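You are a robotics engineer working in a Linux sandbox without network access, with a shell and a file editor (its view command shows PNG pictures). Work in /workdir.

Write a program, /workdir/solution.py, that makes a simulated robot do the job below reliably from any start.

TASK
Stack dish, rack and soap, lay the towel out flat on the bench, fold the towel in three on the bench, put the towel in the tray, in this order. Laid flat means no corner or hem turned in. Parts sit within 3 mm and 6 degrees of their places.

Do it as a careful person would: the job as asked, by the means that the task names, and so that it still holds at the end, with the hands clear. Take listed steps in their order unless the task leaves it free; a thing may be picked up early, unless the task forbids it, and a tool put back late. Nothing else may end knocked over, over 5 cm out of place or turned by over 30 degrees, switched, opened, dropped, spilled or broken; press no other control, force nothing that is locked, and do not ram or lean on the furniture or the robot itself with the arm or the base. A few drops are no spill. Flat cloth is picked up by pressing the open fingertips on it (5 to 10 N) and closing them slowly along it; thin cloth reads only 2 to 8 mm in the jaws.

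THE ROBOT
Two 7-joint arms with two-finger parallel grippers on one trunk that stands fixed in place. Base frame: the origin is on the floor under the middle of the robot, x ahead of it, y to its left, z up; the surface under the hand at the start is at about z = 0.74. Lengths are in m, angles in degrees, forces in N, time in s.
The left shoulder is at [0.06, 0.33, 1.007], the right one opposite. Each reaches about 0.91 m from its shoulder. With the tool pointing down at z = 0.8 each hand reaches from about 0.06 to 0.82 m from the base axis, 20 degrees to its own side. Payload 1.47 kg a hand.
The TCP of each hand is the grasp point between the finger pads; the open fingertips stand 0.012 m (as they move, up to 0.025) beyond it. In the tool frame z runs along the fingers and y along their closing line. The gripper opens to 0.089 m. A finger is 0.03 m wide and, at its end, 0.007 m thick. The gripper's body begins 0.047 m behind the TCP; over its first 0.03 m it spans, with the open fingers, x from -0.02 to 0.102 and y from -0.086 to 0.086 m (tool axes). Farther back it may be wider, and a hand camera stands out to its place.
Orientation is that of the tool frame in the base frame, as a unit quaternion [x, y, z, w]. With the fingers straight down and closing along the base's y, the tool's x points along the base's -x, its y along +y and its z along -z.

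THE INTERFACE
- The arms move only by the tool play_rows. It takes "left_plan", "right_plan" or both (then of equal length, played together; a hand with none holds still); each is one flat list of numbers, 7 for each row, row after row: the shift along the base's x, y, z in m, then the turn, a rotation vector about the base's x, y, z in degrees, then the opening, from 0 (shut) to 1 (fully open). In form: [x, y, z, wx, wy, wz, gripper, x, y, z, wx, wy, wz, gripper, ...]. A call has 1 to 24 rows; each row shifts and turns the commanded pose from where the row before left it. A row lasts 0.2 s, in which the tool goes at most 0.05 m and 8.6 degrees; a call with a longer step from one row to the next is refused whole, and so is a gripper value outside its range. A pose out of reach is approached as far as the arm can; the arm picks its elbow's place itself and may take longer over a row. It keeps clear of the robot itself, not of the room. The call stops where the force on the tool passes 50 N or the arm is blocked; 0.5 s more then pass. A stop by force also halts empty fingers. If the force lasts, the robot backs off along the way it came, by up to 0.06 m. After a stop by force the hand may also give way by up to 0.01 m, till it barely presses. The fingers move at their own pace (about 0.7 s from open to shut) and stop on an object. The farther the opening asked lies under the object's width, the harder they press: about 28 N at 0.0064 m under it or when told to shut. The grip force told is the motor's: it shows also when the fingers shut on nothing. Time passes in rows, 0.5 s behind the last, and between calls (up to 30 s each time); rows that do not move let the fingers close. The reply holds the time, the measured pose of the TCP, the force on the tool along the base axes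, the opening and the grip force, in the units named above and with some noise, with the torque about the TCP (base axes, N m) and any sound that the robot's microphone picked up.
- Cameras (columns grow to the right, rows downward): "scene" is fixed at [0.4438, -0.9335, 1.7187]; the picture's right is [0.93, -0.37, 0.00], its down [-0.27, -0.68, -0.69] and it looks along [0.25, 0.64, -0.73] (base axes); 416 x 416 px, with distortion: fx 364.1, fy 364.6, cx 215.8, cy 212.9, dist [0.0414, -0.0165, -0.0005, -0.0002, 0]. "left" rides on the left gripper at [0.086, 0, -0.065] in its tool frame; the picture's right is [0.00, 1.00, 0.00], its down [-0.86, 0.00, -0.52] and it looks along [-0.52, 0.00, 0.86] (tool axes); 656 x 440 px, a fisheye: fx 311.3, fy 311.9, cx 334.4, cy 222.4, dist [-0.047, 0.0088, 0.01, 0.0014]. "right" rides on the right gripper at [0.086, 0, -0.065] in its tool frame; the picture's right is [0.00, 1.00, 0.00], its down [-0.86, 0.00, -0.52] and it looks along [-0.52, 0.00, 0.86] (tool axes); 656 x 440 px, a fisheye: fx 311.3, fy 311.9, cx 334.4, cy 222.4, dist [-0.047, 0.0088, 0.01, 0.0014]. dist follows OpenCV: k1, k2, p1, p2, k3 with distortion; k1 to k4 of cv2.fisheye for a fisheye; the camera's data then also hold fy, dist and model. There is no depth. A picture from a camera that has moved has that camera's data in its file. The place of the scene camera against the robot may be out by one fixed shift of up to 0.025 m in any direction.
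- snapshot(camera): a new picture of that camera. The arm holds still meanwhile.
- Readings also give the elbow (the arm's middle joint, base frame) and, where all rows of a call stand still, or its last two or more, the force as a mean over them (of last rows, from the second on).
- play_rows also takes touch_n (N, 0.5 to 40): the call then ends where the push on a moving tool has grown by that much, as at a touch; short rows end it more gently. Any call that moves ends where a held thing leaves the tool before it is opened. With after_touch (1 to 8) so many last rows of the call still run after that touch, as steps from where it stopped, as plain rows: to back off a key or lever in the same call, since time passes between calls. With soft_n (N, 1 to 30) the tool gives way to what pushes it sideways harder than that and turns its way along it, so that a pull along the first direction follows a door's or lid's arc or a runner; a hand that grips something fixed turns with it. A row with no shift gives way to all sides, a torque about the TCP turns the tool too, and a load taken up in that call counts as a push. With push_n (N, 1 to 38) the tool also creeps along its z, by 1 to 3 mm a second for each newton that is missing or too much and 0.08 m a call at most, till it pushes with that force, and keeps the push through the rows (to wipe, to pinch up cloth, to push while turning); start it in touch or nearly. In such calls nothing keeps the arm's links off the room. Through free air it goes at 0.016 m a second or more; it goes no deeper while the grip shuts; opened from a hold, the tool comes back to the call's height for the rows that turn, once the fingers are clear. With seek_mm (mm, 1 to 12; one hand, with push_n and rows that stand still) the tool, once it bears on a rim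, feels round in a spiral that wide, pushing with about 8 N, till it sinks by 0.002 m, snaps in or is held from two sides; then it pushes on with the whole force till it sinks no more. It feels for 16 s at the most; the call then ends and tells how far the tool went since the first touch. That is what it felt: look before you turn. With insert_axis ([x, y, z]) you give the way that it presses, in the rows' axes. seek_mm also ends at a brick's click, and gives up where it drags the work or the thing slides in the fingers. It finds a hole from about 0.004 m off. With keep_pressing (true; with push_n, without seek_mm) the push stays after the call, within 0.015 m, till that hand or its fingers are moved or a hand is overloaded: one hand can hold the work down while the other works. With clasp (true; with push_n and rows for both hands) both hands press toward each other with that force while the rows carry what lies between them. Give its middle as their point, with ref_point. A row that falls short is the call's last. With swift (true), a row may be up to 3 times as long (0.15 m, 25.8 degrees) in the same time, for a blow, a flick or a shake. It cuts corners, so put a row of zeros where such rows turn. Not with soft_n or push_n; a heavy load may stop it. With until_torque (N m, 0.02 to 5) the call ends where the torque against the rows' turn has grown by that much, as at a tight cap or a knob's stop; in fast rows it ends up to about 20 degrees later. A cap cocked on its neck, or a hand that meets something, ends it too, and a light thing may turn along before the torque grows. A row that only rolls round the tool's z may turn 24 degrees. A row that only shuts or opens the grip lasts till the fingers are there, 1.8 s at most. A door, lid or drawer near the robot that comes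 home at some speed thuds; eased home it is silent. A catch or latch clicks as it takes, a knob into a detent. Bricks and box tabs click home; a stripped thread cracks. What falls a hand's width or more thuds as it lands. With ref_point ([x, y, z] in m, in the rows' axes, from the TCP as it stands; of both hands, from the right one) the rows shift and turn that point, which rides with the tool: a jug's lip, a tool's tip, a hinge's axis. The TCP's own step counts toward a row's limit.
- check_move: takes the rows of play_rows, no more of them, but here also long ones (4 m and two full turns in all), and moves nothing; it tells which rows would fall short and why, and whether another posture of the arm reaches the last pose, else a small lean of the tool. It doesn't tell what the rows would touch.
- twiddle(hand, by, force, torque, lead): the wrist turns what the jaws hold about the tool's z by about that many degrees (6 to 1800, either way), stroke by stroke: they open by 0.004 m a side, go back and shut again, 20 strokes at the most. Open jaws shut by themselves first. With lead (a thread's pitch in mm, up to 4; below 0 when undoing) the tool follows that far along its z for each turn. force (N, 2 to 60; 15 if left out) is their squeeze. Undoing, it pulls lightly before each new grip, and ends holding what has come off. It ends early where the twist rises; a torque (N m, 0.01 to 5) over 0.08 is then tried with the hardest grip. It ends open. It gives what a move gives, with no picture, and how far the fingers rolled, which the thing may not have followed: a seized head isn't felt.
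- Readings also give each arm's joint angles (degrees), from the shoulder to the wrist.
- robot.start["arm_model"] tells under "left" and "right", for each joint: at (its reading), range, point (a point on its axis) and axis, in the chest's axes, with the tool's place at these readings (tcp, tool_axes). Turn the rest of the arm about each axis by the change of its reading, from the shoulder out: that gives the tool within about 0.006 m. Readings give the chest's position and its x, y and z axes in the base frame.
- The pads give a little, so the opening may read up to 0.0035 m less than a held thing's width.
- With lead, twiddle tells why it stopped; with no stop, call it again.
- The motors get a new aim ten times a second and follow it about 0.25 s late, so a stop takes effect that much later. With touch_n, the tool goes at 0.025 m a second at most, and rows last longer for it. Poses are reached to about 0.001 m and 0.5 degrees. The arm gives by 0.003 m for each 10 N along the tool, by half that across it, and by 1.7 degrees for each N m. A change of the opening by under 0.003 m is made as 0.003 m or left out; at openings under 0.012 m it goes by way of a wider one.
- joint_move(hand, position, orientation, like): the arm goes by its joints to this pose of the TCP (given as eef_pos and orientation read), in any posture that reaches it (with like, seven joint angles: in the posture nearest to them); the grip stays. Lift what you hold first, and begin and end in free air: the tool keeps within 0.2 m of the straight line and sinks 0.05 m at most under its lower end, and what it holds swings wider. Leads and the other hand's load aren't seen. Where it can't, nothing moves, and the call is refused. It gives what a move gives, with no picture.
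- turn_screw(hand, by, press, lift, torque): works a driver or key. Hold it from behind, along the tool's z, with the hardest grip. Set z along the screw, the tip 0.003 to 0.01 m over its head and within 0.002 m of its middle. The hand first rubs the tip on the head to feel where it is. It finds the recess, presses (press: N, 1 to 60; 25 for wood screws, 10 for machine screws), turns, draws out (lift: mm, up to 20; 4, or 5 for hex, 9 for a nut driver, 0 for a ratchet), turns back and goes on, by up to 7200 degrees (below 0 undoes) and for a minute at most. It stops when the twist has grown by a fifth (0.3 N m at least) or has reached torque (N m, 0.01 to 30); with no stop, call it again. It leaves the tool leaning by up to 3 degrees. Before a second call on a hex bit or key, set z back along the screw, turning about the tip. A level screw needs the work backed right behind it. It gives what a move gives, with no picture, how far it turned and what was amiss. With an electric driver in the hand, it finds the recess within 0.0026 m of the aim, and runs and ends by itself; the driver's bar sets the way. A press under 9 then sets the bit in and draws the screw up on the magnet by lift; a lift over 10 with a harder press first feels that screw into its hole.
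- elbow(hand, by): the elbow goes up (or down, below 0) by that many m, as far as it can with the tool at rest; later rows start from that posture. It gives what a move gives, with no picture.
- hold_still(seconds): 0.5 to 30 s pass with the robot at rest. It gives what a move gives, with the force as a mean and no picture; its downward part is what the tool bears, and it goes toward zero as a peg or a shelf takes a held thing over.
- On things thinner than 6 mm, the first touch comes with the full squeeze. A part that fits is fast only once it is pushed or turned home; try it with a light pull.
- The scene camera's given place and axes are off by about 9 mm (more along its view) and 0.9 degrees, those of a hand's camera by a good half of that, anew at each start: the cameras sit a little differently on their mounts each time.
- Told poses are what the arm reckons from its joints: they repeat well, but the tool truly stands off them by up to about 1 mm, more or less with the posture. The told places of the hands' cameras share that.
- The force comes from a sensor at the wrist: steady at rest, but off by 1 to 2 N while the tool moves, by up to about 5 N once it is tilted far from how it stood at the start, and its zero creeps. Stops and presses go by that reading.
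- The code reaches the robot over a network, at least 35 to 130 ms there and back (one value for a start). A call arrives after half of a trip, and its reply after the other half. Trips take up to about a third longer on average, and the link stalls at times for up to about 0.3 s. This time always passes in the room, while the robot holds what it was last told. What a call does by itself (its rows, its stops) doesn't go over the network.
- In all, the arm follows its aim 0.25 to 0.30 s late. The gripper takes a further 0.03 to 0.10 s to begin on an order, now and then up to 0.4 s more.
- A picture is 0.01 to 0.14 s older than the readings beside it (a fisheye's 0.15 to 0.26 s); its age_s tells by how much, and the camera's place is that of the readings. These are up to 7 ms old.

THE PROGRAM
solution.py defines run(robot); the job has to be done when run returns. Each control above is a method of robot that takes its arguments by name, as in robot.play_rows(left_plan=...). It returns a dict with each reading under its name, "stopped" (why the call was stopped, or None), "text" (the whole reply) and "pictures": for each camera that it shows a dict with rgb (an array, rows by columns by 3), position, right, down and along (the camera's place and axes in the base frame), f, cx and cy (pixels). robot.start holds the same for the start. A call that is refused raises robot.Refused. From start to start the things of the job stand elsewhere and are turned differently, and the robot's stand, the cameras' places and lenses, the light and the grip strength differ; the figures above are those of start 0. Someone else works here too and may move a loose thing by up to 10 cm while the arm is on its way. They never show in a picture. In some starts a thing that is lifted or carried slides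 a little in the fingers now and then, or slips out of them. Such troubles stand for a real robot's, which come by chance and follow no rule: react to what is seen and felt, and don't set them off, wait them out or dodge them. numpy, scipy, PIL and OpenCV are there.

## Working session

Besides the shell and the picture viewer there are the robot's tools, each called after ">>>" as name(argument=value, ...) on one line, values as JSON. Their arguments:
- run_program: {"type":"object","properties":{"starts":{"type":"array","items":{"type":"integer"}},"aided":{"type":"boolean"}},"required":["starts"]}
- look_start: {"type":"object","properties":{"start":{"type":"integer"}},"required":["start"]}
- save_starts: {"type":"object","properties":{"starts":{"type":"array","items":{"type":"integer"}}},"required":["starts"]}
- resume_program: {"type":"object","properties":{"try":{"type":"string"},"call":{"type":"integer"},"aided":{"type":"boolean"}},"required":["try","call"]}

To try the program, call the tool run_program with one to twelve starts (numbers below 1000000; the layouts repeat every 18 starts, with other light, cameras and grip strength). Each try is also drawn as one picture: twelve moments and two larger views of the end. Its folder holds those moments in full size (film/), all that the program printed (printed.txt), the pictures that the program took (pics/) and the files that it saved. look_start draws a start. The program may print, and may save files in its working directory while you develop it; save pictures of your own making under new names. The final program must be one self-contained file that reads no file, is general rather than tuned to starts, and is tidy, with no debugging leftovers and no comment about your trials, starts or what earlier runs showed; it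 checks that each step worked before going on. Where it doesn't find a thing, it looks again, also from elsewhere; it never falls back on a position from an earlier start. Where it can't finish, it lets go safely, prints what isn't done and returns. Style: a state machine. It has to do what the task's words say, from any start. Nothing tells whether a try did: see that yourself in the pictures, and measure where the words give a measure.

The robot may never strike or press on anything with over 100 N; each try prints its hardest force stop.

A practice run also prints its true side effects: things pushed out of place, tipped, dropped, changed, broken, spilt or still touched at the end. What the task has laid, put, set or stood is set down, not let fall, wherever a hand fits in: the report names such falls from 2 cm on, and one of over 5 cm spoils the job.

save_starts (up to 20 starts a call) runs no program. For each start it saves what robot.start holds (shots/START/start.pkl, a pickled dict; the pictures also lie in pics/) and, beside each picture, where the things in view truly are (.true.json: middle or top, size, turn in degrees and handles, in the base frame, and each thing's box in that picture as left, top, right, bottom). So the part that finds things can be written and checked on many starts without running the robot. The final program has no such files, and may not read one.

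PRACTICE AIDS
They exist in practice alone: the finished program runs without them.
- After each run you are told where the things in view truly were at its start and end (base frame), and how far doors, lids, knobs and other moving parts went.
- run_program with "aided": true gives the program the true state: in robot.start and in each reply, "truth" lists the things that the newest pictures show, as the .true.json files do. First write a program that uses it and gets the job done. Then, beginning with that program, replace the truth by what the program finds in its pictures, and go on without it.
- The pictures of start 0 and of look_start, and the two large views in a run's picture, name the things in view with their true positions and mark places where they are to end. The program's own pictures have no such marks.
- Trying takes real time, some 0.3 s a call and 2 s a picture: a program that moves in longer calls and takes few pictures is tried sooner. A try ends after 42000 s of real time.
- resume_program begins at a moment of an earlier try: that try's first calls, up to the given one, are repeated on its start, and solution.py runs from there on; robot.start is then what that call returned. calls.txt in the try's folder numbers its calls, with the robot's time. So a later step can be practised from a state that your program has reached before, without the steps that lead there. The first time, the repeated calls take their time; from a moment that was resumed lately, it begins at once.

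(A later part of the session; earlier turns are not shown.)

>>> run_program(starts=[0,1,2,3,5,7,9,11,13,14,15,16], aided=true)

```text
start 0: the program crashed; ended at 0 s after 0 calls; force stops 0; side effects: none; picture: runs/025_start0/film.png
truly, at the start (base frame, m): white soap dish middle [0.648, 0.344, 0.762], turned 146.0 degrees; slatted soap rack middle [0.499, 0.274, 0.762], turned -81.0 degrees; green soap middle [0.407, 0.263, 0.765], turned -87.0 degrees; towel middle [0.526, 0.056, 0.764], its own corners [[0.499, -0.046, 0.743], [0.585, 0.03, 0.743], [0.617, 0.137, 0.743], [0.449, 0.002, 0.772]], 21% lying open; bench top [0.699, -0.065, 0.74], turned -94.0 degrees; tray inside top [0.519, -0.361, 0.745], turned -104.0 degrees; small black work board middle [0.511, 0.275, 0.746], turned -83.0 degrees; tray middle [0.519, -0.361, 0.754], turned -104.0 degrees
truly, at the end (base frame, m): white soap dish middle [0.648, 0.344, 0.762], turned 146.0 degrees; slatted soap rack middle [0.499, 0.274, 0.762], turned -81.0 degrees; green soap middle [0.407, 0.263, 0.765], turned -87.0 degrees; towel middle [0.526, 0.056, 0.764], its own corners [[0.499, -0.046, 0.743], [0.585, 0.03, 0.743], [0.617, 0.137, 0.743], [0.449, 0.002, 0.772]], 21% lying open; bench top [0.699, -0.065, 0.74], turned -94.0 degrees; tray inside top [0.519, -0.361, 0.745], turned -104.0 degrees; small black work board middle [0.511, 0.275, 0.746], turned -83.0 degrees; tray middle [0.519, -0.361, 0.754], turned -104.0 degrees
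Traceback (most recent call last):
  File "solution.py", line 2087, in run
    try: f(robot)
         ~^^^^^^^
  File "solution.py", line 2124, in run
    SPY.append(Spy(robot)); J=Job(SPY[0]); MOUNT.append(J.eyes.mount); globals()['print']=lambda *a:say('PRINT',*a); J.run()
                                                                                                                     ~~~~~^^
  File "solution.py", line 1850, in run
    state = state()
  File "solution.py", line 2100, in g
    say('STATE',n)
    ~~~^^^^^^^^^^^
  File "solution.py", line 2035, in say
    def say(*a): print(*a,file=DBG,flush=True)
                 ~~~~~^^^^^^^^^^^^^^^^^^^^^^^^
TypeError: run.<locals>.<lambda>() got an unexpected keyword argument 'file'

During handling of the above exception, another exception occurred:

Traceback (most recent call last):
  File "solution.py", line 2088, in run
    except Exception as e: say(traceback.format_exc()); print('CRASH',repr(e)[:150])
                           ~~~^^^^^^^^^^^^^^^^^^^^^^^^
  File "solution.py", line 2035, in say
    def say(*a): print(*a,file=DBG,flush=True)
                 ~~~~~^^^^^^^^^^^^^^^^^^^^^^^^
TypeError: run.<locals>.<lambda>() got an unexpected keyword argument 'file'

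start 1: the program crashed; ended at 0 s after 0 calls; force stops 0; side effects: none; picture: runs/025_start1/film.png
truly, at the start (base frame, m): white soap dish middle [0.473, 0.37, 0.763], turned -91.0 degrees; slatted soap rack middle [0.371, 0.372, 0.762], turned -89.0 degrees; green soap middle [0.273, 0.317, 0.765], turned -173.0 degrees; towel middle [0.47, 0.044, 0.764], its own corners [[0.491, -0.057, 0.743], [0.532, 0.046, 0.743], [0.497, 0.182, 0.743], [0.455, -0.027, 0.8]], 22% lying open; bench top [0.637, 0.022, 0.74], turned -87.0 degrees; tray inside top [0.487, -0.32, 0.745], turned -95.0 degrees; small black work board middle [0.383, 0.371, 0.746], turned -91.0 degrees; tray middle [0.487, -0.32, 0.754], turned -95.0 degrees
truly, at the end (base frame, m): white soap dish middle [0.473, 0.37, 0.763], turned -91.0 degrees; slatted soap rack middle [0.371, 0.372, 0.762], turned -89.0 degrees; green soap middle [0.273, 0.317, 0.765], turned -173.0 degrees; towel middle [0.47, 0.044, 0.764], its own corners [[0.491, -0.057, 0.743], [0.532, 0.046, 0.743], [0.497, 0.182, 0.743], [0.455, -0.027, 0.8]], 22% lying open; bench top [0.637, 0.022, 0.74], turned -87.0 degrees; tray inside top [0.487, -0.32, 0.745], turned -95.0 degrees; small black work board middle [0.383, 0.371, 0.746], turned -91.0 degrees; tray middle [0.487, -0.32, 0.754], turned -95.0 degrees
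Traceback (most recent call last):
  File "solution.py", line 2087, in run
    try: f(robot)
         ~^^^^^^^
  File "solution.py", line 2124, in run
    SPY.append(Spy(robot)); J=Job(SPY[0]); MOUNT.append(J.eyes.mount); globals()['print']=lambda *a:say('PRINT',*a); J.run()
                                                                                                                     ~~~~~^^
  File "solution.py", line 1850, in run
    state = state()
  File "solution.py", line 2100, in g
    say('STATE',n)
    ~~~^^^^^^^^^^^
  File "solution.py", line 2035, in say
    def say(*a): print(*a,file=DBG,flush=True)
                 ~~~~~^^^^^^^^^^^^^^^^^^^^^^^^
TypeError: run.<locals>.<lambda>() got an unexpected keyword argument 'file'

During handling of the above exception, another exception occurred:

Traceback (most recent call last):
  File "solution.py", line 2088, in run
    except Exception as e: say(traceback.format_exc()); print('CRASH',repr(e)[:150])
                           ~~~^^^^^^^^^^^^^^^^^^^^^^^^
  File "solution.py", line 2035, in say
    def say(*a): print(*a,file=DBG,flush=True)
                 ~~~~~^^^^^^^^^^^^^^^^^^^^^^^^
TypeError: run.<locals>.<lambda>() got an unexpected keyword argument 'file'

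start 2: the program crashed; ended at 0 s after 0 calls; force stops 0; side effects: none; picture: runs/025_start2/film.png
truly, at the start (base frame, m): white soap dish middle [0.583, 0.5, 0.762], turned -2.0 degrees; slatted soap rack middle [0.602, 0.347, 0.756], turned 103.0 degrees; green soap middle [0.411, 0.318, 0.765], turned 172.0 degrees; towel middle [0.575, 0.139, 0.767], its own corners [[0.577, 0.049, 0.743], [0.642, 0.133, 0.743], [0.635, 0.26, 0.743], [0.564, 0.068, 0.788]], 20% lying open; bench top [0.749, 0.095, 0.74], turned -78.0 degrees; tray inside top [0.637, -0.241, 0.745], turned -76.0 degrees; small black work board middle [0.462, 0.394, 0.746], turned -78.0 degrees; tray middle [0.637, -0.241, 0.754], turned -76.0 degrees
truly, at the end (base frame, m): white soap dish middle [0.583, 0.5, 0.762], turned -2.0 degrees; slatted soap rack middle [0.602, 0.347, 0.756], turned 103.0 degrees; green soap middle [0.411, 0.318, 0.765], turned 172.0 degrees; towel middle [0.575, 0.139, 0.767], its own corners [[0.577, 0.049, 0.743], [0.642, 0.133, 0.743], [0.635, 0.26, 0.743], [0.564, 0.068, 0.788]], 20% lying open; bench top [0.749, 0.095, 0.74], turned -78.0 degrees; tray inside top [0.637, -0.241, 0.745], turned -76.0 degrees; small black work board middle [0.462, 0.394, 0.746], turned -78.0 degrees; tray middle [0.637, -0.241, 0.754], turned -76.0 degrees
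Traceback (most recent call last):
  File "solution.py", line 2087, in run
    try: f(robot)
         ~^^^^^^^
  File "solution.py", line 2124, in run
    SPY.append(Spy(robot)); J=Job(SPY[0]); MOUNT.append(J.eyes.mount); globals()['print']=lambda *a:say('PRINT',*a); J.run()
                                                                                                                     ~~~~~^^
  File "solution.py", line 1850, in run
    state = state()
  File "solution.py", line 2100, in g
    say('STATE',n)
    ~~~^^^^^^^^^^^
  File "solution.py", line 2035, in say
    def say(*a): print(*a,file=DBG,flush=True)
                 ~~~~~^^^^^^^^^^^^^^^^^^^^^^^^
TypeError: run.<locals>.<lambda>() got an unexpected keyword argument 'file'

During handling of the above exception, another exception occurred:

Traceback (most recent call last):
  File "solution.py", line 2088, in run
    except Exception as e: say(traceback.format_exc()); print('CRASH',repr(e)[:150])
                           ~~~^^^^^^^^^^^^^^^^^^^^^^^^
  File "solution.py", line 2035, in say
    def say(*a): print(*a,file=DBG,flush=True)
                 ~~~~~^^^^^^^^^^^^^^^^^^^^^^^^
TypeError: run.<locals>.<lambda>() got an unexpected keyword argument 'file'

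start 3: the program crashed; ended at 0 s after 0 calls; force stops 0; side effects: none; picture: runs/025_start3/film.png
truly, at the start (base frame, m): white soap dish middle [0.394, 0.759, 0.763], turned -102.0 degrees; slatted soap rack middle [0.3, 0.663, 0.762], turned -66.0 degrees; green soap middle [0.214, 0.61, 0.765], turned 109.0 degrees; towel middle [0.562, 0.381, 0.765], its own corners [[0.591, 0.295, 0.743], [0.626, 0.394, 0.743], [0.591, 0.499, 0.743], [0.537, 0.304, 0.786]], 20% lying open; bench top [0.689, 0.444, 0.74], turned -59.0 degrees; tray inside top [0.718, 0.084, 0.745], turned -71.0 degrees; small black work board middle [0.311, 0.667, 0.746], turned -68.0 degrees
truly, at the end (base frame, m): white soap dish middle [0.394, 0.759, 0.763], turned -102.0 degrees; slatted soap rack middle [0.3, 0.663, 0.762], turned -66.0 degrees; green soap middle [0.214, 0.61, 0.765], turned 109.0 degrees; towel middle [0.562, 0.381, 0.765], its own corners [[0.591, 0.295, 0.743], [0.626, 0.394, 0.743], [0.591, 0.499, 0.743], [0.537, 0.304, 0.786]], 20% lying open; bench top [0.689, 0.444, 0.74], turned -59.0 degrees; tray inside top [0.718, 0.084, 0.745], turned -71.0 degrees; small black work board middle [0.311, 0.667, 0.746], turned -68.0 degrees
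Traceback (most recent call last):
  File "solution.py", line 2087, in run
    try: f(robot)
         ~^^^^^^^
  File "solution.py", line 2124, in run
    SPY.append(Spy(robot)); J=Job(SPY[0]); MOUNT.append(J.eyes.mount); globals()['print']=lambda *a:say('PRINT',*a); J.run()
                                                                                                                     ~~~~~^^
  File "solution.py", line 1850, in run
    state = state()
  File "solution.py", line 2100, in g
    say('STATE',n)
    ~~~^^^^^^^^^^^
  File "solution.py", line 2035, in say
    def say(*a): print(*a,file=DBG,flush=True)
                 ~~~~~^^^^^^^^^^^^^^^^^^^^^^^^
TypeError: run.<locals>.<lambda>() got an unexpected keyword argument 'file'

During handling of the above exception, another exception occurred:

Traceback (most recent call last):
  File "solution.py", line 2088, in run
    except Exception as e: say(traceback.format_exc()); print('CRASH',repr(e)[:150])
                           ~~~^^^^^^^^^^^^^^^^^^^^^^^^
  File "solution.py", line 2035, in say
    def say(*a): print(*a,file=DBG,flush=True)
                 ~~~~~^^^^^^^^^^^^^^^^^^^^^^^^
TypeError: run.<locals>.<lambda>() got an unexpected keyword argument 'file'

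start 5: the program crashed; ended at 0 s after 0 calls; force stops 0; side effects: none; picture: runs/025_start5/film.png
truly, at the start (base frame, m): white soap dish middle [0.534, 0.354, 0.762], turned 53.0 degrees; slatted soap rack middle [0.386, 0.231, 0.756], turned -101.0 degrees; green soap middle [0.309, 0.297, 0.765], turned -101.0 degrees; towel middle [0.371, -0.081, 0.759], its own corners [[0.384, -0.185, 0.743], [0.444, -0.097, 0.743], [0.434, 0.01, 0.746], [0.219, -0.088, 0.743]], 32% lying open; bench top [0.615, -0.083, 0.74], turned -91.0 degrees; tray inside top [0.415, -0.415, 0.745], turned -87.0 degrees; small black work board middle [0.413, 0.285, 0.746], turned -97.0 degrees; tray middle [0.415, -0.415, 0.754], turned -87.0 degrees
truly, at the end (base frame, m): white soap dish middle [0.534, 0.354, 0.762], turned 53.0 degrees; slatted soap rack middle [0.386, 0.231, 0.756], turned -101.0 degrees; green soap middle [0.309, 0.297, 0.765], turned -101.0 degrees; towel middle [0.371, -0.081, 0.759], its own corners [[0.384, -0.185, 0.743], [0.444, -0.097, 0.743], [0.434, 0.01, 0.746], [0.219, -0.088, 0.743]], 32% lying open; bench top [0.615, -0.083, 0.74], turned -91.0 degrees; tray inside top [0.415, -0.415, 0.745], turned -87.0 degrees; small black work board middle [0.413, 0.285, 0.746], turned -97.0 degrees; tray middle [0.415, -0.415, 0.754], turned -87.0 degrees
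Traceback (most recent call last):
  File "solution.py", line 2087, in run
    try: f(robot)
         ~^^^^^^^
  File "solution.py", line 2124, in run
    SPY.append(Spy(robot)); J=Job(SPY[0]); MOUNT.append(J.eyes.mount); globals()['print']=lambda *a:say('PRINT',*a); J.run()
                                                                                                                     ~~~~~^^
  File "solution.py", line 1850, in run
    state = state()
  File "solution.py", line 2100, in g
    say('STATE',n)
    ~~~^^^^^^^^^^^
  File "solution.py", line 2035, in say
    def say(*a): print(*a,file=DBG,flush=True)
                 ~~~~~^^^^^^^^^^^^^^^^^^^^^^^^
TypeError: run.<locals>.<lambda>() got an unexpected keyword argument 'file'

During handling of the above exception, another exception occurred:

Traceback (most recent call last):
  File "solution.py", line 2088, in run
    except Exception as e: say(traceback.format_exc()); print('CRASH',repr(e)[:150])
                           ~~~^^^^^^^^^^^^^^^^^^^^^^^^
  File "solution.py", line 2035, in say
    def say(*a): print(*a,file=DBG,flush=True)
                 ~~~~~^^^^^^^^^^^^^^^^^^^^^^^^
TypeError: run.<locals>.<lambda>() got an unexpected keyword argument 'file'

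start 7: the program crashed; ended at 0 s after 0 calls; force stops 0; side effects: none; picture: runs/025_start7/film.png
truly, at the start (base frame, m): white soap dish middle [0.575, 0.317, 0.763], turned 42.0 degrees; slatted soap rack middle [0.359, 0.312, 0.756], turned 63.0 degrees; green soap middle [0.36, 0.203, 0.765], turned -12.0 degrees; towel middle [0.511, -0.093, 0.765], its own corners [[0.526, -0.189, 0.743], [0.572, -0.091, 0.743], [0.552, 0.028, 0.743], [0.51, -0.167, 0.802]], 21% lying open; bench top [0.657, -0.114, 0.74], turned -93.0 degrees; tray inside top [0.482, -0.408, 0.745], turned -89.0 degrees; small black work board middle [0.46, 0.246, 0.746], turned -83.0 degrees; tray middle [0.482, -0.408, 0.754], turned -89.0 degrees
truly, at the end (base frame, m): white soap dish middle [0.575, 0.317, 0.763], turned 42.0 degrees; slatted soap rack middle [0.359, 0.312, 0.756], turned 63.0 degrees; green soap middle [0.36, 0.203, 0.765], turned -12.0 degrees; towel middle [0.511, -0.093, 0.765], its own corners [[0.526, -0.189, 0.743], [0.572, -0.091, 0.743], [0.552, 0.028, 0.743], [0.51, -0.167, 0.802]], 21% lying open; bench top [0.657, -0.114, 0.74], turned -93.0 degrees; tray inside top [0.482, -0.408, 0.745], turned -89.0 degrees; small black work board middle [0.46, 0.246, 0.746], turned -83.0 degrees; tray middle [0.482, -0.408, 0.754], turned -89.0 degrees
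Traceback (most recent call last):
  File "solution.py", line 2087, in run
    try: f(robot)
         ~^^^^^^^
  File "solution.py", line 2124, in run
    SPY.append(Spy(robot)); J=Job(SPY[0]); MOUNT.append(J.eyes.mount); globals()['print']=lambda *a:say('PRINT',*a); J.run()
                                                                                                                     ~~~~~^^
  File "solution.py", line 1850, in run
    state = state()
  File "solution.py", line 2100, in g
    say('STATE',n)
    ~~~^^^^^^^^^^^
  File "solution.py", line 2035, in say
    def say(*a): print(*a,file=DBG,flush=True)
                 ~~~~~^^^^^^^^^^^^^^^^^^^^^^^^
TypeError: run.<locals>.<lambda>() got an unexpected keyword argument 'file'

During handling of the above exception, another exception occurred:

Traceback (most recent call last):
  File "solution.py", line 2088, in run
    except Exception as e: say(traceback.format_exc()); print('CRASH',repr(e)[:150])
                           ~~~^^^^^^^^^^^^^^^^^^^^^^^^
  File "solution.py", line 2035, in say
    def say(*a): print(*a,file=DBG,flush=True)
                 ~~~~~^^^^^^^^^^^^^^^^^^^^^^^^
TypeError: run.<locals>.<lambda>() got an unexpected keyword argument 'file'

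start 9: the program crashed; ended at 0 s after 0 calls; force stops 0; side effects: none; picture: runs/025_start9/film.png
truly, at the start (base frame, m): white soap dish middle [0.559, 0.327, 0.763], turned 97.0 degrees; slatted soap rack middle [0.438, 0.323, 0.756], turned 87.0 degrees; green soap middle [0.396, 0.213, 0.765], turned 157.0 degrees; towel middle [0.546, -0.005, 0.766], its own corners [[0.549, -0.098, 0.743], [0.607, -0.011, 0.743], [0.591, 0.107, 0.743], [0.545, -0.061, 0.799]], 19% lying open; bench top [0.686, -0.065, 0.74], turned -86.0 degrees; tray inside top [0.53, -0.371, 0.745], turned -103.0 degrees; small black work board middle [0.444, 0.281, 0.746], turned -86.0 degrees; tray middle [0.53, -0.371, 0.754], turned -103.0 degrees
truly, at the end (base frame, m): white soap dish middle [0.559, 0.327, 0.763], turned 97.0 degrees; slatted soap rack middle [0.438, 0.323, 0.756], turned 87.0 degrees; green soap middle [0.396, 0.213, 0.765], turned 157.0 degrees; towel middle [0.546, -0.005, 0.766], its own corners [[0.549, -0.098, 0.743], [0.607, -0.011, 0.743], [0.591, 0.107, 0.743], [0.545, -0.061, 0.799]], 19% lying open; bench top [0.686, -0.065, 0.74], turned -86.0 degrees; tray inside top [0.53, -0.371, 0.745], turned -103.0 degrees; small black work board middle [0.444, 0.281, 0.746], turned -86.0 degrees; tray middle [0.53, -0.371, 0.754], turned -103.0 degrees
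Traceback (most recent call last):
  File "solution.py", line 2087, in run
    try: f(robot)
         ~^^^^^^^
  File "solution.py", line 2124, in run
    SPY.append(Spy(robot)); J=Job(SPY[0]); MOUNT.append(J.eyes.mount); globals()['print']=lambda *a:say('PRINT',*a); J.run()
                                                                                                                     ~~~~~^^
  File "solution.py", line 1850, in run
    state = state()
  File "solution.py", line 2100, in g
    say('STATE',n)
    ~~~^^^^^^^^^^^
  File "solution.py", line 2035, in say
    def say(*a): print(*a,file=DBG,flush=True)
                 ~~~~~^^^^^^^^^^^^^^^^^^^^^^^^
TypeError: run.<locals>.<lambda>() got an unexpected keyword argument 'file'

During handling of the above exception, another exception occurred:

Traceback (most recent call last):
  File "solution.py", line 2088, in run
    except Exception as e: say(traceback.format_exc()); print('CRASH',repr(e)[:150])
                           ~~~^^^^^^^^^^^^^^^^^^^^^^^^
  File "solution.py", line 2035, in say
    def say(*a): print(*a,file=DBG,flush=True)
                 ~~~~~^^^^^^^^^^^^^^^^^^^^^^^^
TypeError: run.<locals>.<lambda>() got an unexpected keyword argument 'file'

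start 11: the program crashed; ended at 0 s after 0 calls; force stops 0; side effects: none; picture: runs/025_start11/film.png
truly, at the start (base frame, m): white soap dish middle [0.587, 0.325, 0.763], turned -84.0 degrees; slatted soap rack middle [0.461, 0.298, 0.762], turned -92.0 degrees; green soap middle [0.371, 0.361, 0.765], turned 153.0 degrees; towel middle [0.52, -0.103, 0.765], its own corners [[0.504, -0.202, 0.743], [0.58, -0.119, 0.744], [0.596, -0.016, 0.743], [0.459, -0.161, 0.78]], 20% lying open; bench top [0.691, -0.068, 0.74], turned -87.0 degrees; tray inside top [0.535, -0.367, 0.745], turned -94.0 degrees; small black work board middle [0.473, 0.297, 0.746], turned -94.0 degrees; tray middle [0.535, -0.367, 0.754], turned -94.0 degrees
truly, at the end (base frame, m): white soap dish middle [0.587, 0.325, 0.763], turned -84.0 degrees; slatted soap rack middle [0.461, 0.298, 0.762], turned -92.0 degrees; green soap middle [0.371, 0.361, 0.765], turned 153.0 degrees; towel middle [0.52, -0.103, 0.765], its own corners [[0.504, -0.202, 0.743], [0.58, -0.119, 0.744], [0.596, -0.016, 0.743], [0.459, -0.161, 0.78]], 20% lying open; bench top [0.691, -0.068, 0.74], turned -87.0 degrees; tray inside top [0.535, -0.367, 0.745], turned -94.0 degrees; small black work board middle [0.473, 0.297, 0.746], turned -94.0 degrees; tray middle [0.535, -0.367, 0.754], turned -94.0 degrees
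Traceback (most recent call last):
  File "solution.py", line 2087, in run
    try: f(robot)
         ~^^^^^^^
  File "solution.py", line 2124, in run
    SPY.append(Spy(robot)); J=Job(SPY[0]); MOUNT.append(J.eyes.mount); globals()['print']=lambda *a:say('PRINT',*a); J.run()
                                                                                                                     ~~~~~^^
  File "solution.py", line 1850, in run
    state = state()
  File "solution.py", line 2100, in g
    say('STATE',n)
    ~~~^^^^^^^^^^^
  File "solution.py", line 2035, in say
    def say(*a): print(*a,file=DBG,flush=True)
                 ~~~~~^^^^^^^^^^^^^^^^^^^^^^^^
TypeError: run.<locals>.<lambda>() got an unexpected keyword argument 'file'

During handling of the above exception, another exception occurred:

Traceback (most recent call last):
  File "solution.py", line 2088, in run
    except Exception as e: say(traceback.format_exc()); print('CRASH',repr(e)[:150])
                           ~~~^^^^^^^^^^^^^^^^^^^^^^^^
  File "solution.py", line 2035, in say
    def say(*a): print(*a,file=DBG,flush=True)
                 ~~~~~^^^^^^^^^^^^^^^^^^^^^^^^
TypeError: run.<locals>.<lambda>() got an unexpected keyword argument 'file'

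start 13: the program crashed; ended at 0 s after 0 calls; force stops 0; side effects: none; picture: runs/025_start13/film.png
truly, at the start (base frame, m): white soap dish middle [0.587, 0.408, 0.763], turned 95.0 degrees; slatted soap rack middle [0.459, 0.256, 0.756], turned -82.0 degrees; green soap middle [0.374, 0.354, 0.765], turned 42.0 degrees; towel middle [0.551, 0.037, 0.767], its own corners [[0.547, -0.051, 0.743], [0.617, 0.029, 0.744], [0.614, 0.137, 0.743], [0.525, -0.043, 0.791]], 20% lying open; bench top [0.719, 0.005, 0.74], turned -84.0 degrees; tray inside top [0.596, -0.314, 0.745], turned -89.0 degrees; small black work board middle [0.46, 0.338, 0.746], turned -84.0 degrees
truly, at the end (base frame, m): white soap dish middle [0.587, 0.408, 0.763], turned 95.0 degrees; slatted soap rack middle [0.459, 0.256, 0.756], turned -82.0 degrees; green soap middle [0.374, 0.354, 0.765], turned 42.0 degrees; towel middle [0.551, 0.037, 0.767], its own corners [[0.547, -0.051, 0.743], [0.617, 0.029, 0.744], [0.614, 0.137, 0.743], [0.525, -0.043, 0.791]], 20% lying open; bench top [0.719, 0.005, 0.74], turned -84.0 degrees; tray inside top [0.596, -0.314, 0.745], turned -89.0 degrees; small black work board middle [0.46, 0.338, 0.746], turned -84.0 degrees
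Traceback (most recent call last):
  File "solution.py", line 2087, in run
    try: f(robot)
         ~^^^^^^^
  File "solution.py", line 2124, in run
    SPY.append(Spy(robot)); J=Job(SPY[0]); MOUNT.append(J.eyes.mount); globals()['print']=lambda *a:say('PRINT',*a); J.run()
                                                                                                                     ~~~~~^^
  File "solution.py", line 1850, in run
    state = state()
  File "solution.py", line 2100, in g
    say('STATE',n)
    ~~~^^^^^^^^^^^
  File "solution.py", line 2035, in say
    def say(*a): print(*a,file=DBG,flush=True)
                 ~~~~~^^^^^^^^^^^^^^^^^^^^^^^^
TypeError: run.<locals>.<lambda>() got an unexpected keyword argument 'file'

During handling of the above exception, another exception occurred:

Traceback (most recent call last):
  File "solution.py", line 2088, in run
    except Exception as e: say(traceback.format_exc()); print('CRASH',repr(e)[:150])
                           ~~~^^^^^^^^^^^^^^^^^^^^^^^^
  File "solution.py", line 2035, in say
    def say(*a): print(*a,file=DBG,flush=True)
                 ~~~~~^^^^^^^^^^^^^^^^^^^^^^^^
TypeError: run.<locals>.<lambda>() got an unexpected keyword argument 'file'

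start 14: the program crashed; ended at 0 s after 0 calls; force stops 0; side effects: none; picture: runs/025_start14/film.png
truly, at the start (base frame, m): white soap dish middle [0.57, 0.221, 0.763], turned 84.0 degrees; slatted soap rack middle [0.452, 0.28, 0.762], turned -83.0 degrees; green soap middle [0.362, 0.209, 0.765], turned -25.0 degrees; towel middle [0.566, -0.028, 0.765], its own corners [[0.553, -0.131, 0.743], [0.63, -0.045, 0.743], [0.64, 0.073, 0.743], [0.526, -0.098, 0.783]], 21% lying open; bench top [0.71, -0.047, 0.74], turned -87.0 degrees; tray inside top [0.551, -0.361, 0.745], turned -80.0 degrees; small black work board middle [0.464, 0.281, 0.746], turned -85.0 degrees; tray middle [0.551, -0.361, 0.754], turned -80.0 degrees
truly, at the end (base frame, m): white soap dish middle [0.57, 0.221, 0.763], turned 84.0 degrees; slatted soap rack middle [0.452, 0.28, 0.762], turned -83.0 degrees; green soap middle [0.362, 0.209, 0.765], turned -25.0 degrees; towel middle [0.566, -0.028, 0.765], its own corners [[0.553, -0.131, 0.743], [0.63, -0.045, 0.743], [0.64, 0.073, 0.743], [0.526, -0.098, 0.783]], 21% lying open; bench top [0.71, -0.047, 0.74], turned -87.0 degrees; tray inside top [0.551, -0.361, 0.745], turned -80.0 degrees; small black work board middle [0.464, 0.281, 0.746], turned -85.0 degrees; tray middle [0.551, -0.361, 0.754], turned -80.0 degrees
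Traceback (most recent call last):
  File "solution.py", line 2087, in run
    try: f(robot)
         ~^^^^^^^
  File "solution.py", line 2124, in run
    SPY.append(Spy(robot)); J=Job(SPY[0]); MOUNT.append(J.eyes.mount); globals()['print']=lambda *a:say('PRINT',*a); J.run()
                                                                                                                     ~~~~~^^
  File "solution.py", line 1850, in run
    state = state()
  File "solution.py", line 2100, in g
    say('STATE',n)
    ~~~^^^^^^^^^^^
  File "solution.py", line 2035, in say
    def say(*a): print(*a,file=DBG,flush=True)
                 ~~~~~^^^^^^^^^^^^^^^^^^^^^^^^
TypeError: run.<locals>.<lambda>() got an unexpected keyword argument 'file'

During handling of the above exception, another exception occurred:

Traceback (most recent call last):
  File "solution.py", line 2088, in run
    except Exception as e: say(traceback.format_exc()); print('CRASH',repr(e)[:150])
                           ~~~^^^^^^^^^^^^^^^^^^^^^^^^
  File "solution.py", line 2035, in say
    def say(*a): print(*a,file=DBG,flush=True)
                 ~~~~~^^^^^^^^^^^^^^^^^^^^^^^^
TypeError: run.<locals>.<lambda>() got an unexpected keyword argument 'file'

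start 15: the program crashed; ended at 0 s after 0 calls; force stops 0; side effects: none; picture: runs/025_start15/film.png
truly, at the start (base frame, m): white soap dish middle [0.614, 0.096, 0.763], turned -144.0 degrees; slatted soap rack middle [0.488, 0.168, 0.756], turned 77.0 degrees; green soap middle [0.388, 0.192, 0.765], turned 67.0 degrees; towel middle [0.45, -0.067, 0.767], its own corners [[0.429, -0.155, 0.743], [0.51, -0.088, 0.743], [0.531, 0.025, 0.743], [0.418, -0.137, 0.796]], 20% lying open; bench top [0.655, -0.194, 0.74], turned -99.0 degrees; tray inside top [0.443, -0.53, 0.745], turned -103.0 degrees; small black work board middle [0.522, 0.202, 0.746], turned -107.0 degrees
truly, at the end (base frame, m): white soap dish middle [0.614, 0.096, 0.763], turned -144.0 degrees; slatted soap rack middle [0.488, 0.168, 0.756], turned 77.0 degrees; green soap middle [0.388, 0.192, 0.765], turned 67.0 degrees; towel middle [0.45, -0.067, 0.767], its own corners [[0.429, -0.155, 0.743], [0.51, -0.088, 0.743], [0.531, 0.025, 0.743], [0.418, -0.137, 0.796]], 20% lying open; bench top [0.655, -0.194, 0.74], turned -99.0 degrees; tray inside top [0.443, -0.53, 0.745], turned -103.0 degrees; small black work board middle [0.522, 0.202, 0.746], turned -107.0 degrees
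Traceback (most recent call last):
  File "solution.py", line 2087, in run
    try: f(robot)
         ~^^^^^^^
  File "solution.py", line 2124, in run
    SPY.append(Spy(robot)); J=Job(SPY[0]); MOUNT.append(J.eyes.mount); globals()['print']=lambda *a:say('PRINT',*a); J.run()
                                                                                                                     ~~~~~^^
  File "solution.py", line 1850, in run
    state = state()
  File "solution.py", line 2100, in g
    say('STATE',n)
    ~~~^^^^^^^^^^^
  File "solution.py", line 2035, in say
    def say(*a): print(*a,file=DBG,flush=True)
                 ~~~~~^^^^^^^^^^^^^^^^^^^^^^^^
TypeError: run.<locals>.<lambda>() got an unexpected keyword argument 'file'

During handling of the above exception, another exception occurred:

Traceback (most recent call last):
  File "solution.py", line 2088, in run
    except Exception as e: say(traceback.format_exc()); print('CRASH',repr(e)[:150])
                           ~~~^^^^^^^^^^^^^^^^^^^^^^^^
  File "solution.py", line 2035, in say
    def say(*a): print(*a,file=DBG,flush=True)
                 ~~~~~^^^^^^^^^^^^^^^^^^^^^^^^
TypeError: run.<locals>.<lambda>() got an unexpected keyword argument 'file'

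start 16: the program crashed; ended at 0 s after 0 calls; force stops 0; side effects: none; picture: runs/025_start16/film.png
truly, at the start (base frame, m): white soap dish middle [0.553, 0.39, 0.763], turned -33.0 degrees; slatted soap rack middle [0.451, 0.29, 0.762], turned 99.0 degrees; green soap middle [0.353, 0.304, 0.765], turned -44.0 degrees; towel middle [0.457, 0.017, 0.765], its own corners [[0.46, -0.077, 0.743], [0.519, 0.008, 0.743], [0.506, 0.13, 0.743], [0.421, -0.049, 0.786]], 20% lying open; bench top [0.667, -0.029, 0.74], turned -91.0 degrees; tray inside top [0.475, -0.307, 0.745], turned -99.0 degrees; small black work board middle [0.455, 0.308, 0.746], turned -74.0 degrees; tray middle [0.475, -0.307, 0.754], turned -99.0 degrees
truly, at the end (base frame, m): white soap dish middle [0.553, 0.39, 0.763], turned -33.0 degrees; slatted soap rack middle [0.451, 0.29, 0.762], turned 99.0 degrees; green soap middle [0.353, 0.304, 0.765], turned -44.0 degrees; towel middle [0.457, 0.017, 0.765], its own corners [[0.46, -0.077, 0.743], [0.519, 0.008, 0.743], [0.506, 0.13, 0.743], [0.421, -0.049, 0.786]], 20% lying open; bench top [0.667, -0.029, 0.74], turned -91.0 degrees; tray inside top [0.475, -0.307, 0.745], turned -99.0 degrees; small black work board middle [0.455, 0.308, 0.746], turned -74.0 degrees; tray middle [0.475, -0.307, 0.754], turned -99.0 degrees
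Traceback (most recent call last):
  File "solution.py", line 2087, in run
    try: f(robot)
         ~^^^^^^^
  File "solution.py", line 2124, in run
    SPY.append(Spy(robot)); J=Job(SPY[0]); MOUNT.append(J.eyes.mount); globals()['print']=lambda *a:say('PRINT',*a); J.run()
                                                                                                                     ~~~~~^^
  File "solution.py", line 1850, in run
    state = state()
  File "solution.py", line 2100, in g
    say('STATE',n)
    ~~~^^^^^^^^^^^
  File "solution.py", line 2035, in say
    def say(*a): print(*a,file=DBG,flush=True)
                 ~~~~~^^^^^^^^^^^^^^^^^^^^^^^^
TypeError: run.<locals>.<lambda>() got an unexpected keyword argument 'file'

During handling of the above exception, another exception occurred:

Traceback (most recent call last):
  File "solution.py", line 2088, in run
    except Exception as e: say(traceback.format_exc()); print('CRASH',repr(e)[:150])
                           ~~~^^^^^^^^^^^^^^^^^^^^^^^^
  File "solution.py", line 2035, in say
    def say(*a): print(*a,file=DBG,flush=True)
                 ~~~~~^^^^^^^^^^^^^^^^^^^^^^^^
TypeError: run.<locals>.<lambda>() got an unexpected keyword argument 'file'
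```

```bash
cd /workdir; sed -i 's/^def say(\*a): print(\*a,file=DBG,flush=True)/def say(*a,_p=print): _p(*a,file=DBG,flush=True)/' dev/x_common.py
cat > dev/smoke.py <<'E'
"""runs solution.py on a kinematic fake that shows the start pictures; stops after some calls"""
import runpy,os
__name__='x'; exec(open('/workdir/dev/sim.py').read())
class R(Sim):
    n=0
    def read(s): return {**{k:v for k,v in s.start.items() if k!='pictures'},'text':'',**super().read()}
    def snapshot(s,camera):
        s.n+=1
        if s.n>5: raise SystemExit('smoke ok')
        return {'pictures':{camera:s.start['pictures'][camera]}}
os.makedirs('/tmp/smoke',exist_ok=True); os.chdir('/tmp/smoke'); runpy.run_path('/workdir/solution.py')['run'](R(0)); print('ENDED EARLY'); os.system('tail -5 debug.txt')
E
cat > dev/mk.sh <<'E'
#!/bin/bash
# usage: mk.sh experiment.py ... -> solution.py (dev build); no arguments: final build
cd /workdir; if [ $# = 0 ]; then cat src/[a-y]_*.py > solution.py; else cat src/[a-y]_*.py dev/x_common.py "$@" > solution.py; fi; python3 dev/smoke.py 2>&1 | tail -5
E
dev/mk.sh dev/g0.py dev/g1.py; grep -v '^#' /tmp/smoke/debug.txt | head -5
```

```text
smoke ok
STATE look_round
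TRAY patch[ 0.5059 -0.3596] a-14.4 [0.365 0.215]
> survey
```

>>> run_program(starts=[0,1,2,3,5,7,9,11,13,14,15,16], aided=true)

```text
start 0: the program ran to its end; ended at 792 s after 368 calls; force stops 0; side effects: none; picture: runs/026_start0/film.png
truly, at the start (base frame, m): white soap dish middle [0.648, 0.344, 0.762], turned 146.0 degrees; slatted soap rack middle [0.499, 0.274, 0.762], turned -81.0 degrees; green soap middle [0.407, 0.263, 0.765], turned -87.0 degrees; towel middle [0.526, 0.056, 0.764], its own corners [[0.499, -0.046, 0.743], [0.585, 0.03, 0.743], [0.617, 0.137, 0.743], [0.449, 0.002, 0.772]], 21% lying open; bench top [0.699, -0.065, 0.74], turned -94.0 degrees; tray inside top [0.519, -0.361, 0.745], turned -104.0 degrees; small black work board middle [0.511, 0.275, 0.746], turned -83.0 degrees; tray middle [0.519, -0.361, 0.754], turned -104.0 degrees
truly, at the end (base frame, m): white soap dish middle [0.609, 0.301, 0.763], turned 97.0 degrees; slatted soap rack middle [0.608, 0.301, 0.768], turned -83.0 degrees; green soap middle [0.608, 0.302, 0.789], turned -83.0 degrees; towel middle [0.566, -0.018, 0.747], its own corners [[0.749, -0.159, 0.752], [0.748, 0.121, 0.744], [0.354, 0.106, 0.743], [0.476, -0.137, 0.754]], 79% lying open; bench top [0.699, -0.065, 0.74], turned -94.0 degrees; tray inside top [0.519, -0.361, 0.745], turned -104.0 degrees; small black work board middle [0.511, 0.275, 0.746], turned -83.0 degrees; tray middle [0.519, -0.361, 0.754], turned -104.0 degrees

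start 1: the program ran to its end; ended at 586 s after 284 calls; force stops 0; side effects: none; picture: runs/026_start1/film.png
truly, at the start (base frame, m): white soap dish middle [0.473, 0.37, 0.763], turned -91.0 degrees; slatted soap rack middle [0.371, 0.372, 0.762], turned -89.0 degrees; green soap middle [0.273, 0.317, 0.765], turned -173.0 degrees; towel middle [0.47, 0.044, 0.764], its own corners [[0.491, -0.057, 0.743], [0.532, 0.046, 0.743], [0.497, 0.182, 0.743], [0.455, -0.027, 0.8]], 22% lying open; bench top [0.637, 0.022, 0.74], turned -87.0 degrees; tray inside top [0.487, -0.32, 0.745], turned -95.0 degrees; small black work board middle [0.383, 0.371, 0.746], turned -91.0 degrees; tray middle [0.487, -0.32, 0.754], turned -95.0 degrees
truly, at the end (base frame, m): white soap dish middle [0.473, 0.37, 0.763], turned -91.0 degrees; slatted soap rack middle [0.473, 0.37, 0.768], turned -91.0 degrees; green soap middle [0.473, 0.371, 0.789], turned -91.0 degrees; towel middle [0.476, -0.311, 0.756], its own corners [[0.608, -0.4, 0.757], [0.32, -0.351, 0.767], [0.339, -0.241, 0.769], [0.623, -0.29, 0.77]], 33% lying open; bench top [0.637, 0.022, 0.74], turned -87.0 degrees; tray inside top [0.487, -0.32, 0.745], turned -95.0 degrees; small black work board middle [0.383, 0.371, 0.746], turned -91.0 degrees; tray middle [0.487, -0.32, 0.754], turned -95.0 degrees

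start 2: the program ran to its end; ended at 600 s after 296 calls; force stops 0; side effects: none; picture: runs/026_start2/film.png
truly, at the start (base frame, m): white soap dish middle [0.583, 0.5, 0.762], turned -2.0 degrees; slatted soap rack middle [0.602, 0.347, 0.756], turned 103.0 degrees; green soap middle [0.411, 0.318, 0.765], turned 172.0 degrees; towel middle [0.575, 0.139, 0.767], its own corners [[0.577, 0.049, 0.743], [0.642, 0.133, 0.743], [0.635, 0.26, 0.743], [0.564, 0.068, 0.788]], 20% lying open; bench top [0.749, 0.095, 0.74], turned -78.0 degrees; tray inside top [0.637, -0.241, 0.745], turned -76.0 degrees; small black work board middle [0.462, 0.394, 0.746], turned -78.0 degrees; tray middle [0.637, -0.241, 0.754], turned -76.0 degrees
truly, at the end (base frame, m): white soap dish middle [0.464, 0.423, 0.763], turned 12.0 degrees; slatted soap rack middle [0.465, 0.423, 0.768], turned 12.0 degrees; green soap middle [0.466, 0.422, 0.789], turned -168.0 degrees; towel middle [0.646, -0.266, 0.756], its own corners [[0.529, -0.363, 0.774], [0.796, -0.252, 0.771], [0.754, -0.156, 0.762], [0.493, -0.275, 0.769]], 33% lying open; bench top [0.749, 0.095, 0.74], turned -78.0 degrees; tray inside top [0.637, -0.241, 0.745], turned -76.0 degrees; small black work board middle [0.462, 0.394, 0.746], turned -78.0 degrees; tray middle [0.637, -0.241, 0.754], turned -76.0 degrees

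start 3: the program ran to its end; ended at 670 s after 321 calls; force stops 0; side effects: none; picture: runs/026_start3/film.png
truly, at the start (base frame, m): white soap dish middle [0.394, 0.759, 0.763], turned -102.0 degrees; slatted soap rack middle [0.3, 0.663, 0.762], turned -66.0 degrees; green soap middle [0.214, 0.61, 0.765], turned 109.0 degrees; towel middle [0.562, 0.381, 0.765], its own corners [[0.591, 0.295, 0.743], [0.626, 0.394, 0.743], [0.591, 0.499, 0.743], [0.537, 0.304, 0.786]], 20% lying open; bench top [0.689, 0.444, 0.74], turned -59.0 degrees; tray inside top [0.718, 0.084, 0.745], turned -71.0 degrees; small black work board middle [0.311, 0.667, 0.746], turned -68.0 degrees
truly, at the end (base frame, m): white soap dish middle [0.399, 0.722, 0.763], turned -68.0 degrees; slatted soap rack middle [0.398, 0.722, 0.768], turned -68.0 degrees; green soap middle [0.399, 0.723, 0.789], turned 112.0 degrees; towel middle [0.723, 0.079, 0.755], its own corners [[0.843, 0.177, 0.762], [0.567, 0.093, 0.76], [0.598, -0.008, 0.757], [0.838, 0.093, 0.773]], 34% lying open; bench top [0.689, 0.444, 0.74], turned -59.0 degrees; tray inside top [0.718, 0.084, 0.745], turned -71.0 degrees; small black work board middle [0.311, 0.667, 0.746], turned -68.0 degrees

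start 5: the program ran to its end; ended at 776 s after 379 calls; force stops 0; side effects: none; picture: runs/026_start5/film.png
truly, at the start (base frame, m): white soap dish middle [0.534, 0.354, 0.762], turned 53.0 degrees; slatted soap rack middle [0.386, 0.231, 0.756], turned -101.0 degrees; green soap middle [0.309, 0.297, 0.765], turned -101.0 degrees; towel middle [0.371, -0.081, 0.759], its own corners [[0.384, -0.185, 0.743], [0.444, -0.097, 0.743], [0.434, 0.01, 0.746], [0.219, -0.088, 0.743]], 32% lying open; bench top [0.615, -0.083, 0.74], turned -91.0 degrees; tray inside top [0.415, -0.415, 0.745], turned -87.0 degrees; small black work board middle [0.413, 0.285, 0.746], turned -97.0 degrees; tray middle [0.415, -0.415, 0.754], turned -87.0 degrees
truly, at the end (base frame, m): white soap dish middle [0.506, 0.291, 0.763], turned 83.0 degrees; slatted soap rack middle [0.506, 0.291, 0.768], turned -98.0 degrees; green soap middle [0.508, 0.292, 0.789], turned -97.0 degrees; towel middle [0.529, 0.005, 0.745], its own corners [[0.671, -0.147, 0.752], [0.683, 0.15, 0.743], [0.547, 0.148, 0.76], [0.542, -0.141, 0.758]], 68% lying open; bench top [0.615, -0.083, 0.74], turned -91.0 degrees; tray inside top [0.415, -0.415, 0.745], turned -87.0 degrees; small black work board middle [0.413, 0.285, 0.746], turned -97.0 degrees; tray middle [0.415, -0.415, 0.754], turned -87.0 degrees

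start 7: the program ran to its end; ended at 555 s after 273 calls; force stops 0; side effects: none; picture: runs/026_start7/film.png
truly, at the start (base frame, m): white soap dish middle [0.575, 0.317, 0.763], turned 42.0 degrees; slatted soap rack middle [0.359, 0.312, 0.756], turned 63.0 degrees; green soap middle [0.36, 0.203, 0.765], turned -12.0 degrees; towel middle [0.511, -0.093, 0.765], its own corners [[0.526, -0.189, 0.743], [0.572, -0.091, 0.743], [0.552, 0.028, 0.743], [0.51, -0.167, 0.802]], 21% lying open; bench top [0.657, -0.114, 0.74], turned -93.0 degrees; tray inside top [0.482, -0.408, 0.745], turned -89.0 degrees; small black work board middle [0.46, 0.246, 0.746], turned -83.0 degrees; tray middle [0.482, -0.408, 0.754], turned -89.0 degrees
truly, at the end (base frame, m): white soap dish middle [0.534, 0.286, 0.763], turned 8.0 degrees; slatted soap rack middle [0.534, 0.286, 0.768], turned 8.0 degrees; green soap middle [0.535, 0.287, 0.789], turned 8.0 degrees; towel middle [0.478, -0.417, 0.755], its own corners [[0.326, -0.364, 0.762], [0.619, -0.353, 0.769], [0.622, -0.471, 0.759], [0.33, -0.469, 0.757]], 33% lying open; bench top [0.657, -0.114, 0.74], turned -93.0 degrees; tray inside top [0.482, -0.408, 0.745], turned -89.0 degrees; small black work board middle [0.46, 0.246, 0.746], turned -83.0 degrees; tray middle [0.482, -0.408, 0.754], turned -89.0 degrees

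start 9: the program ran to its end; ended at 769 s after 373 calls; force stops 0; side effects: none; picture: runs/026_start9/film.png
truly, at the start (base frame, m): white soap dish middle [0.559, 0.327, 0.763], turned 97.0 degrees; slatted soap rack middle [0.438, 0.323, 0.756], turned 87.0 degrees; green soap middle [0.396, 0.213, 0.765], turned 157.0 degrees; towel middle [0.546, -0.005, 0.766], its own corners [[0.549, -0.098, 0.743], [0.607, -0.011, 0.743], [0.591, 0.107, 0.743], [0.545, -0.061, 0.799]], 19% lying open; bench top [0.686, -0.065, 0.74], turned -86.0 degrees; tray inside top [0.53, -0.371, 0.745], turned -103.0 degrees; small black work board middle [0.444, 0.281, 0.746], turned -86.0 degrees; tray middle [0.53, -0.371, 0.754], turned -103.0 degrees
truly, at the end (base frame, m): white soap dish middle [0.544, 0.284, 0.763], turned 93.0 degrees; slatted soap rack middle [0.544, 0.284, 0.768], turned 93.0 degrees; green soap middle [0.544, 0.282, 0.789], turned 92.0 degrees; towel middle [0.559, -0.002, 0.744], its own corners [[0.371, 0.138, 0.743], [0.408, -0.146, 0.743], [0.754, -0.132, 0.763], [0.753, 0.141, 0.744]], 91% lying open; bench top [0.686, -0.065, 0.74], turned -86.0 degrees; tray inside top [0.53, -0.371, 0.745], turned -103.0 degrees; small black work board middle [0.444, 0.281, 0.746], turned -86.0 degrees; tray middle [0.53, -0.371, 0.754], turned -103.0 degrees

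start 11: the program ran to its end; ended at 675 s after 332 calls; force stops 0; side effects: none; picture: runs/026_start11/film.png
truly, at the start (base frame, m): white soap dish middle [0.587, 0.325, 0.763], turned -84.0 degrees; slatted soap rack middle [0.461, 0.298, 0.762], turned -92.0 degrees; green soap middle [0.371, 0.361, 0.765], turned 153.0 degrees; towel middle [0.52, -0.103, 0.765], its own corners [[0.504, -0.202, 0.743], [0.58, -0.119, 0.744], [0.596, -0.016, 0.743], [0.459, -0.161, 0.78]], 20% lying open; bench top [0.691, -0.068, 0.74], turned -87.0 degrees; tray inside top [0.535, -0.367, 0.745], turned -94.0 degrees; small black work board middle [0.473, 0.297, 0.746], turned -94.0 degrees; tray middle [0.535, -0.367, 0.754], turned -94.0 degrees
truly, at the end (base frame, m): white soap dish middle [0.576, 0.305, 0.763], turned -94.0 degrees; slatted soap rack middle [0.575, 0.305, 0.768], turned -95.0 degrees; green soap middle [0.576, 0.304, 0.789], turned 86.0 degrees; towel middle [0.539, -0.356, 0.755], its own corners [[0.663, -0.445, 0.759], [0.381, -0.366, 0.762], [0.413, -0.27, 0.759], [0.687, -0.343, 0.769]], 34% lying open; bench top [0.691, -0.068, 0.74], turned -87.0 degrees; tray inside top [0.535, -0.367, 0.745], turned -94.0 degrees; small black work board middle [0.473, 0.297, 0.746], turned -94.0 degrees; tray middle [0.535, -0.367, 0.754], turned -94.0 degrees

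start 13: the program ran to its end; ended at 548 s after 261 calls; force stops 0; side effects: none; picture: runs/026_start13/film.png
truly, at the start (base frame, m): white soap dish middle [0.587, 0.408, 0.763], turned 95.0 degrees; slatted soap rack middle [0.459, 0.256, 0.756], turned -82.0 degrees; green soap middle [0.374, 0.354, 0.765], turned 42.0 degrees; towel middle [0.551, 0.037, 0.767], its own corners [[0.547, -0.051, 0.743], [0.617, 0.029, 0.744], [0.614, 0.137, 0.743], [0.525, -0.043, 0.791]], 20% lying open; bench top [0.719, 0.005, 0.74], turned -84.0 degrees; tray inside top [0.596, -0.314, 0.745], turned -89.0 degrees; small black work board middle [0.46, 0.338, 0.746], turned -84.0 degrees
truly, at the end (base frame, m): white soap dish middle [0.557, 0.365, 0.763], turned 97.0 degrees; slatted soap rack middle [0.557, 0.365, 0.768], turned -83.0 degrees; green soap middle [0.558, 0.366, 0.789], turned 97.0 degrees; towel middle [0.601, -0.306, 0.755], its own corners [[0.742, -0.381, 0.765], [0.455, -0.344, 0.77], [0.462, -0.229, 0.757], [0.745, -0.27, 0.761]], 34% lying open; bench top [0.719, 0.005, 0.74], turned -84.0 degrees; tray inside top [0.596, -0.314, 0.745], turned -89.0 degrees; small black work board middle [0.46, 0.338, 0.746], turned -84.0 degrees; tray middle [0.596, -0.314, 0.754], turned -89.0 degrees

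start 14: the program ran to its end; ended at 811 s after 370 calls; force stops 0; side effects: none; picture: runs/026_start14/film.png
truly, at the start (base frame, m): white soap dish middle [0.57, 0.221, 0.763], turned 84.0 degrees; slatted soap rack middle [0.452, 0.28, 0.762], turned -83.0 degrees; green soap middle [0.362, 0.209, 0.765], turned -25.0 degrees; towel middle [0.566, -0.028, 0.765], its own corners [[0.553, -0.131, 0.743], [0.63, -0.045, 0.743], [0.64, 0.073, 0.743], [0.526, -0.098, 0.783]], 21% lying open; bench top [0.71, -0.047, 0.74], turned -87.0 degrees; tray inside top [0.551, -0.361, 0.745], turned -80.0 degrees; small black work board middle [0.464, 0.281, 0.746], turned -85.0 degrees; tray middle [0.551, -0.361, 0.754], turned -80.0 degrees
truly, at the end (base frame, m): white soap dish middle [0.564, 0.291, 0.763], turned 95.0 degrees; slatted soap rack middle [0.564, 0.291, 0.768], turned -85.0 degrees; green soap middle [0.564, 0.29, 0.789], turned -85.0 degrees; towel middle [0.482, -0.009, 0.766], its own corners [[0.49, 0.071, 0.764], [0.522, 0.021, 0.839], [0.542, 0.053, 0.743], [0.469, -0.02, 0.742]], 20% lying open; bench top [0.71, -0.047, 0.74], turned -87.0 degrees; tray inside top [0.551, -0.361, 0.745], turned -80.0 degrees; small black work board middle [0.464, 0.281, 0.746], turned -85.0 degrees; tray middle [0.551, -0.361, 0.754], turned -80.0 degrees

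start 15: the program ran to its end; ended at 584 s after 284 calls; force stops 0; side effects: none; picture: runs/026_start15/film.png
truly, at the start (base frame, m): white soap dish middle [0.614, 0.096, 0.763], turned -144.0 degrees; slatted soap rack middle [0.488, 0.168, 0.756], turned 77.0 degrees; green soap middle [0.388, 0.192, 0.765], turned 67.0 degrees; towel middle [0.45, -0.067, 0.767], its own corners [[0.429, -0.155, 0.743], [0.51, -0.088, 0.743], [0.531, 0.025, 0.743], [0.418, -0.137, 0.796]], 20% lying open; bench top [0.655, -0.194, 0.74], turned -99.0 degrees; tray inside top [0.443, -0.53, 0.745], turned -103.0 degrees; small black work board middle [0.522, 0.202, 0.746], turned -107.0 degrees
truly, at the end (base frame, m): white soap dish middle [0.614, 0.189, 0.763], turned -107.0 degrees; slatted soap rack middle [0.615, 0.189, 0.768], turned 73.0 degrees; green soap middle [0.615, 0.19, 0.789], turned 73.0 degrees; towel middle [0.45, -0.518, 0.755], its own corners [[0.566, -0.617, 0.764], [0.296, -0.507, 0.764], [0.336, -0.412, 0.759], [0.598, -0.524, 0.77]], 34% lying open; bench top [0.655, -0.194, 0.74], turned -99.0 degrees; tray inside top [0.443, -0.53, 0.745], turned -103.0 degrees; small black work board middle [0.522, 0.202, 0.746], turned -107.0 degrees; tray middle [0.443, -0.53, 0.754], turned -103.0 degrees

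start 16: the program ran to its end; ended at 638 s after 285 calls; force stops 0; side effects: none; picture: runs/026_start16/film.png
truly, at the start (base frame, m): white soap dish middle [0.553, 0.39, 0.763], turned -33.0 degrees; slatted soap rack middle [0.451, 0.29, 0.762], turned 99.0 degrees; green soap middle [0.353, 0.304, 0.765], turned -44.0 degrees; towel middle [0.457, 0.017, 0.765], its own corners [[0.46, -0.077, 0.743], [0.519, 0.008, 0.743], [0.506, 0.13, 0.743], [0.421, -0.049, 0.786]], 20% lying open; bench top [0.667, -0.029, 0.74], turned -91.0 degrees; tray inside top [0.475, -0.307, 0.745], turned -99.0 degrees; small black work board middle [0.455, 0.308, 0.746], turned -74.0 degrees; tray middle [0.475, -0.307, 0.754], turned -99.0 degrees
truly, at the end (base frame, m): white soap dish middle [0.551, 0.351, 0.763], turned -75.0 degrees; slatted soap rack middle [0.551, 0.351, 0.768], turned 105.0 degrees; green soap middle [0.551, 0.351, 0.789], turned -75.0 degrees; towel middle [0.493, -0.298, 0.755], its own corners [[0.61, -0.398, 0.764], [0.338, -0.291, 0.762], [0.373, -0.196, 0.762], [0.64, -0.306, 0.765]], 34% lying open; bench top [0.667, -0.029, 0.74], turned -91.0 degrees; tray inside top [0.475, -0.307, 0.745], turned -99.0 degrees; small black work board middle [0.455, 0.308, 0.746], turned -74.0 degrees; tray middle [0.475, -0.307, 0.754], turned -99.0 degrees
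```

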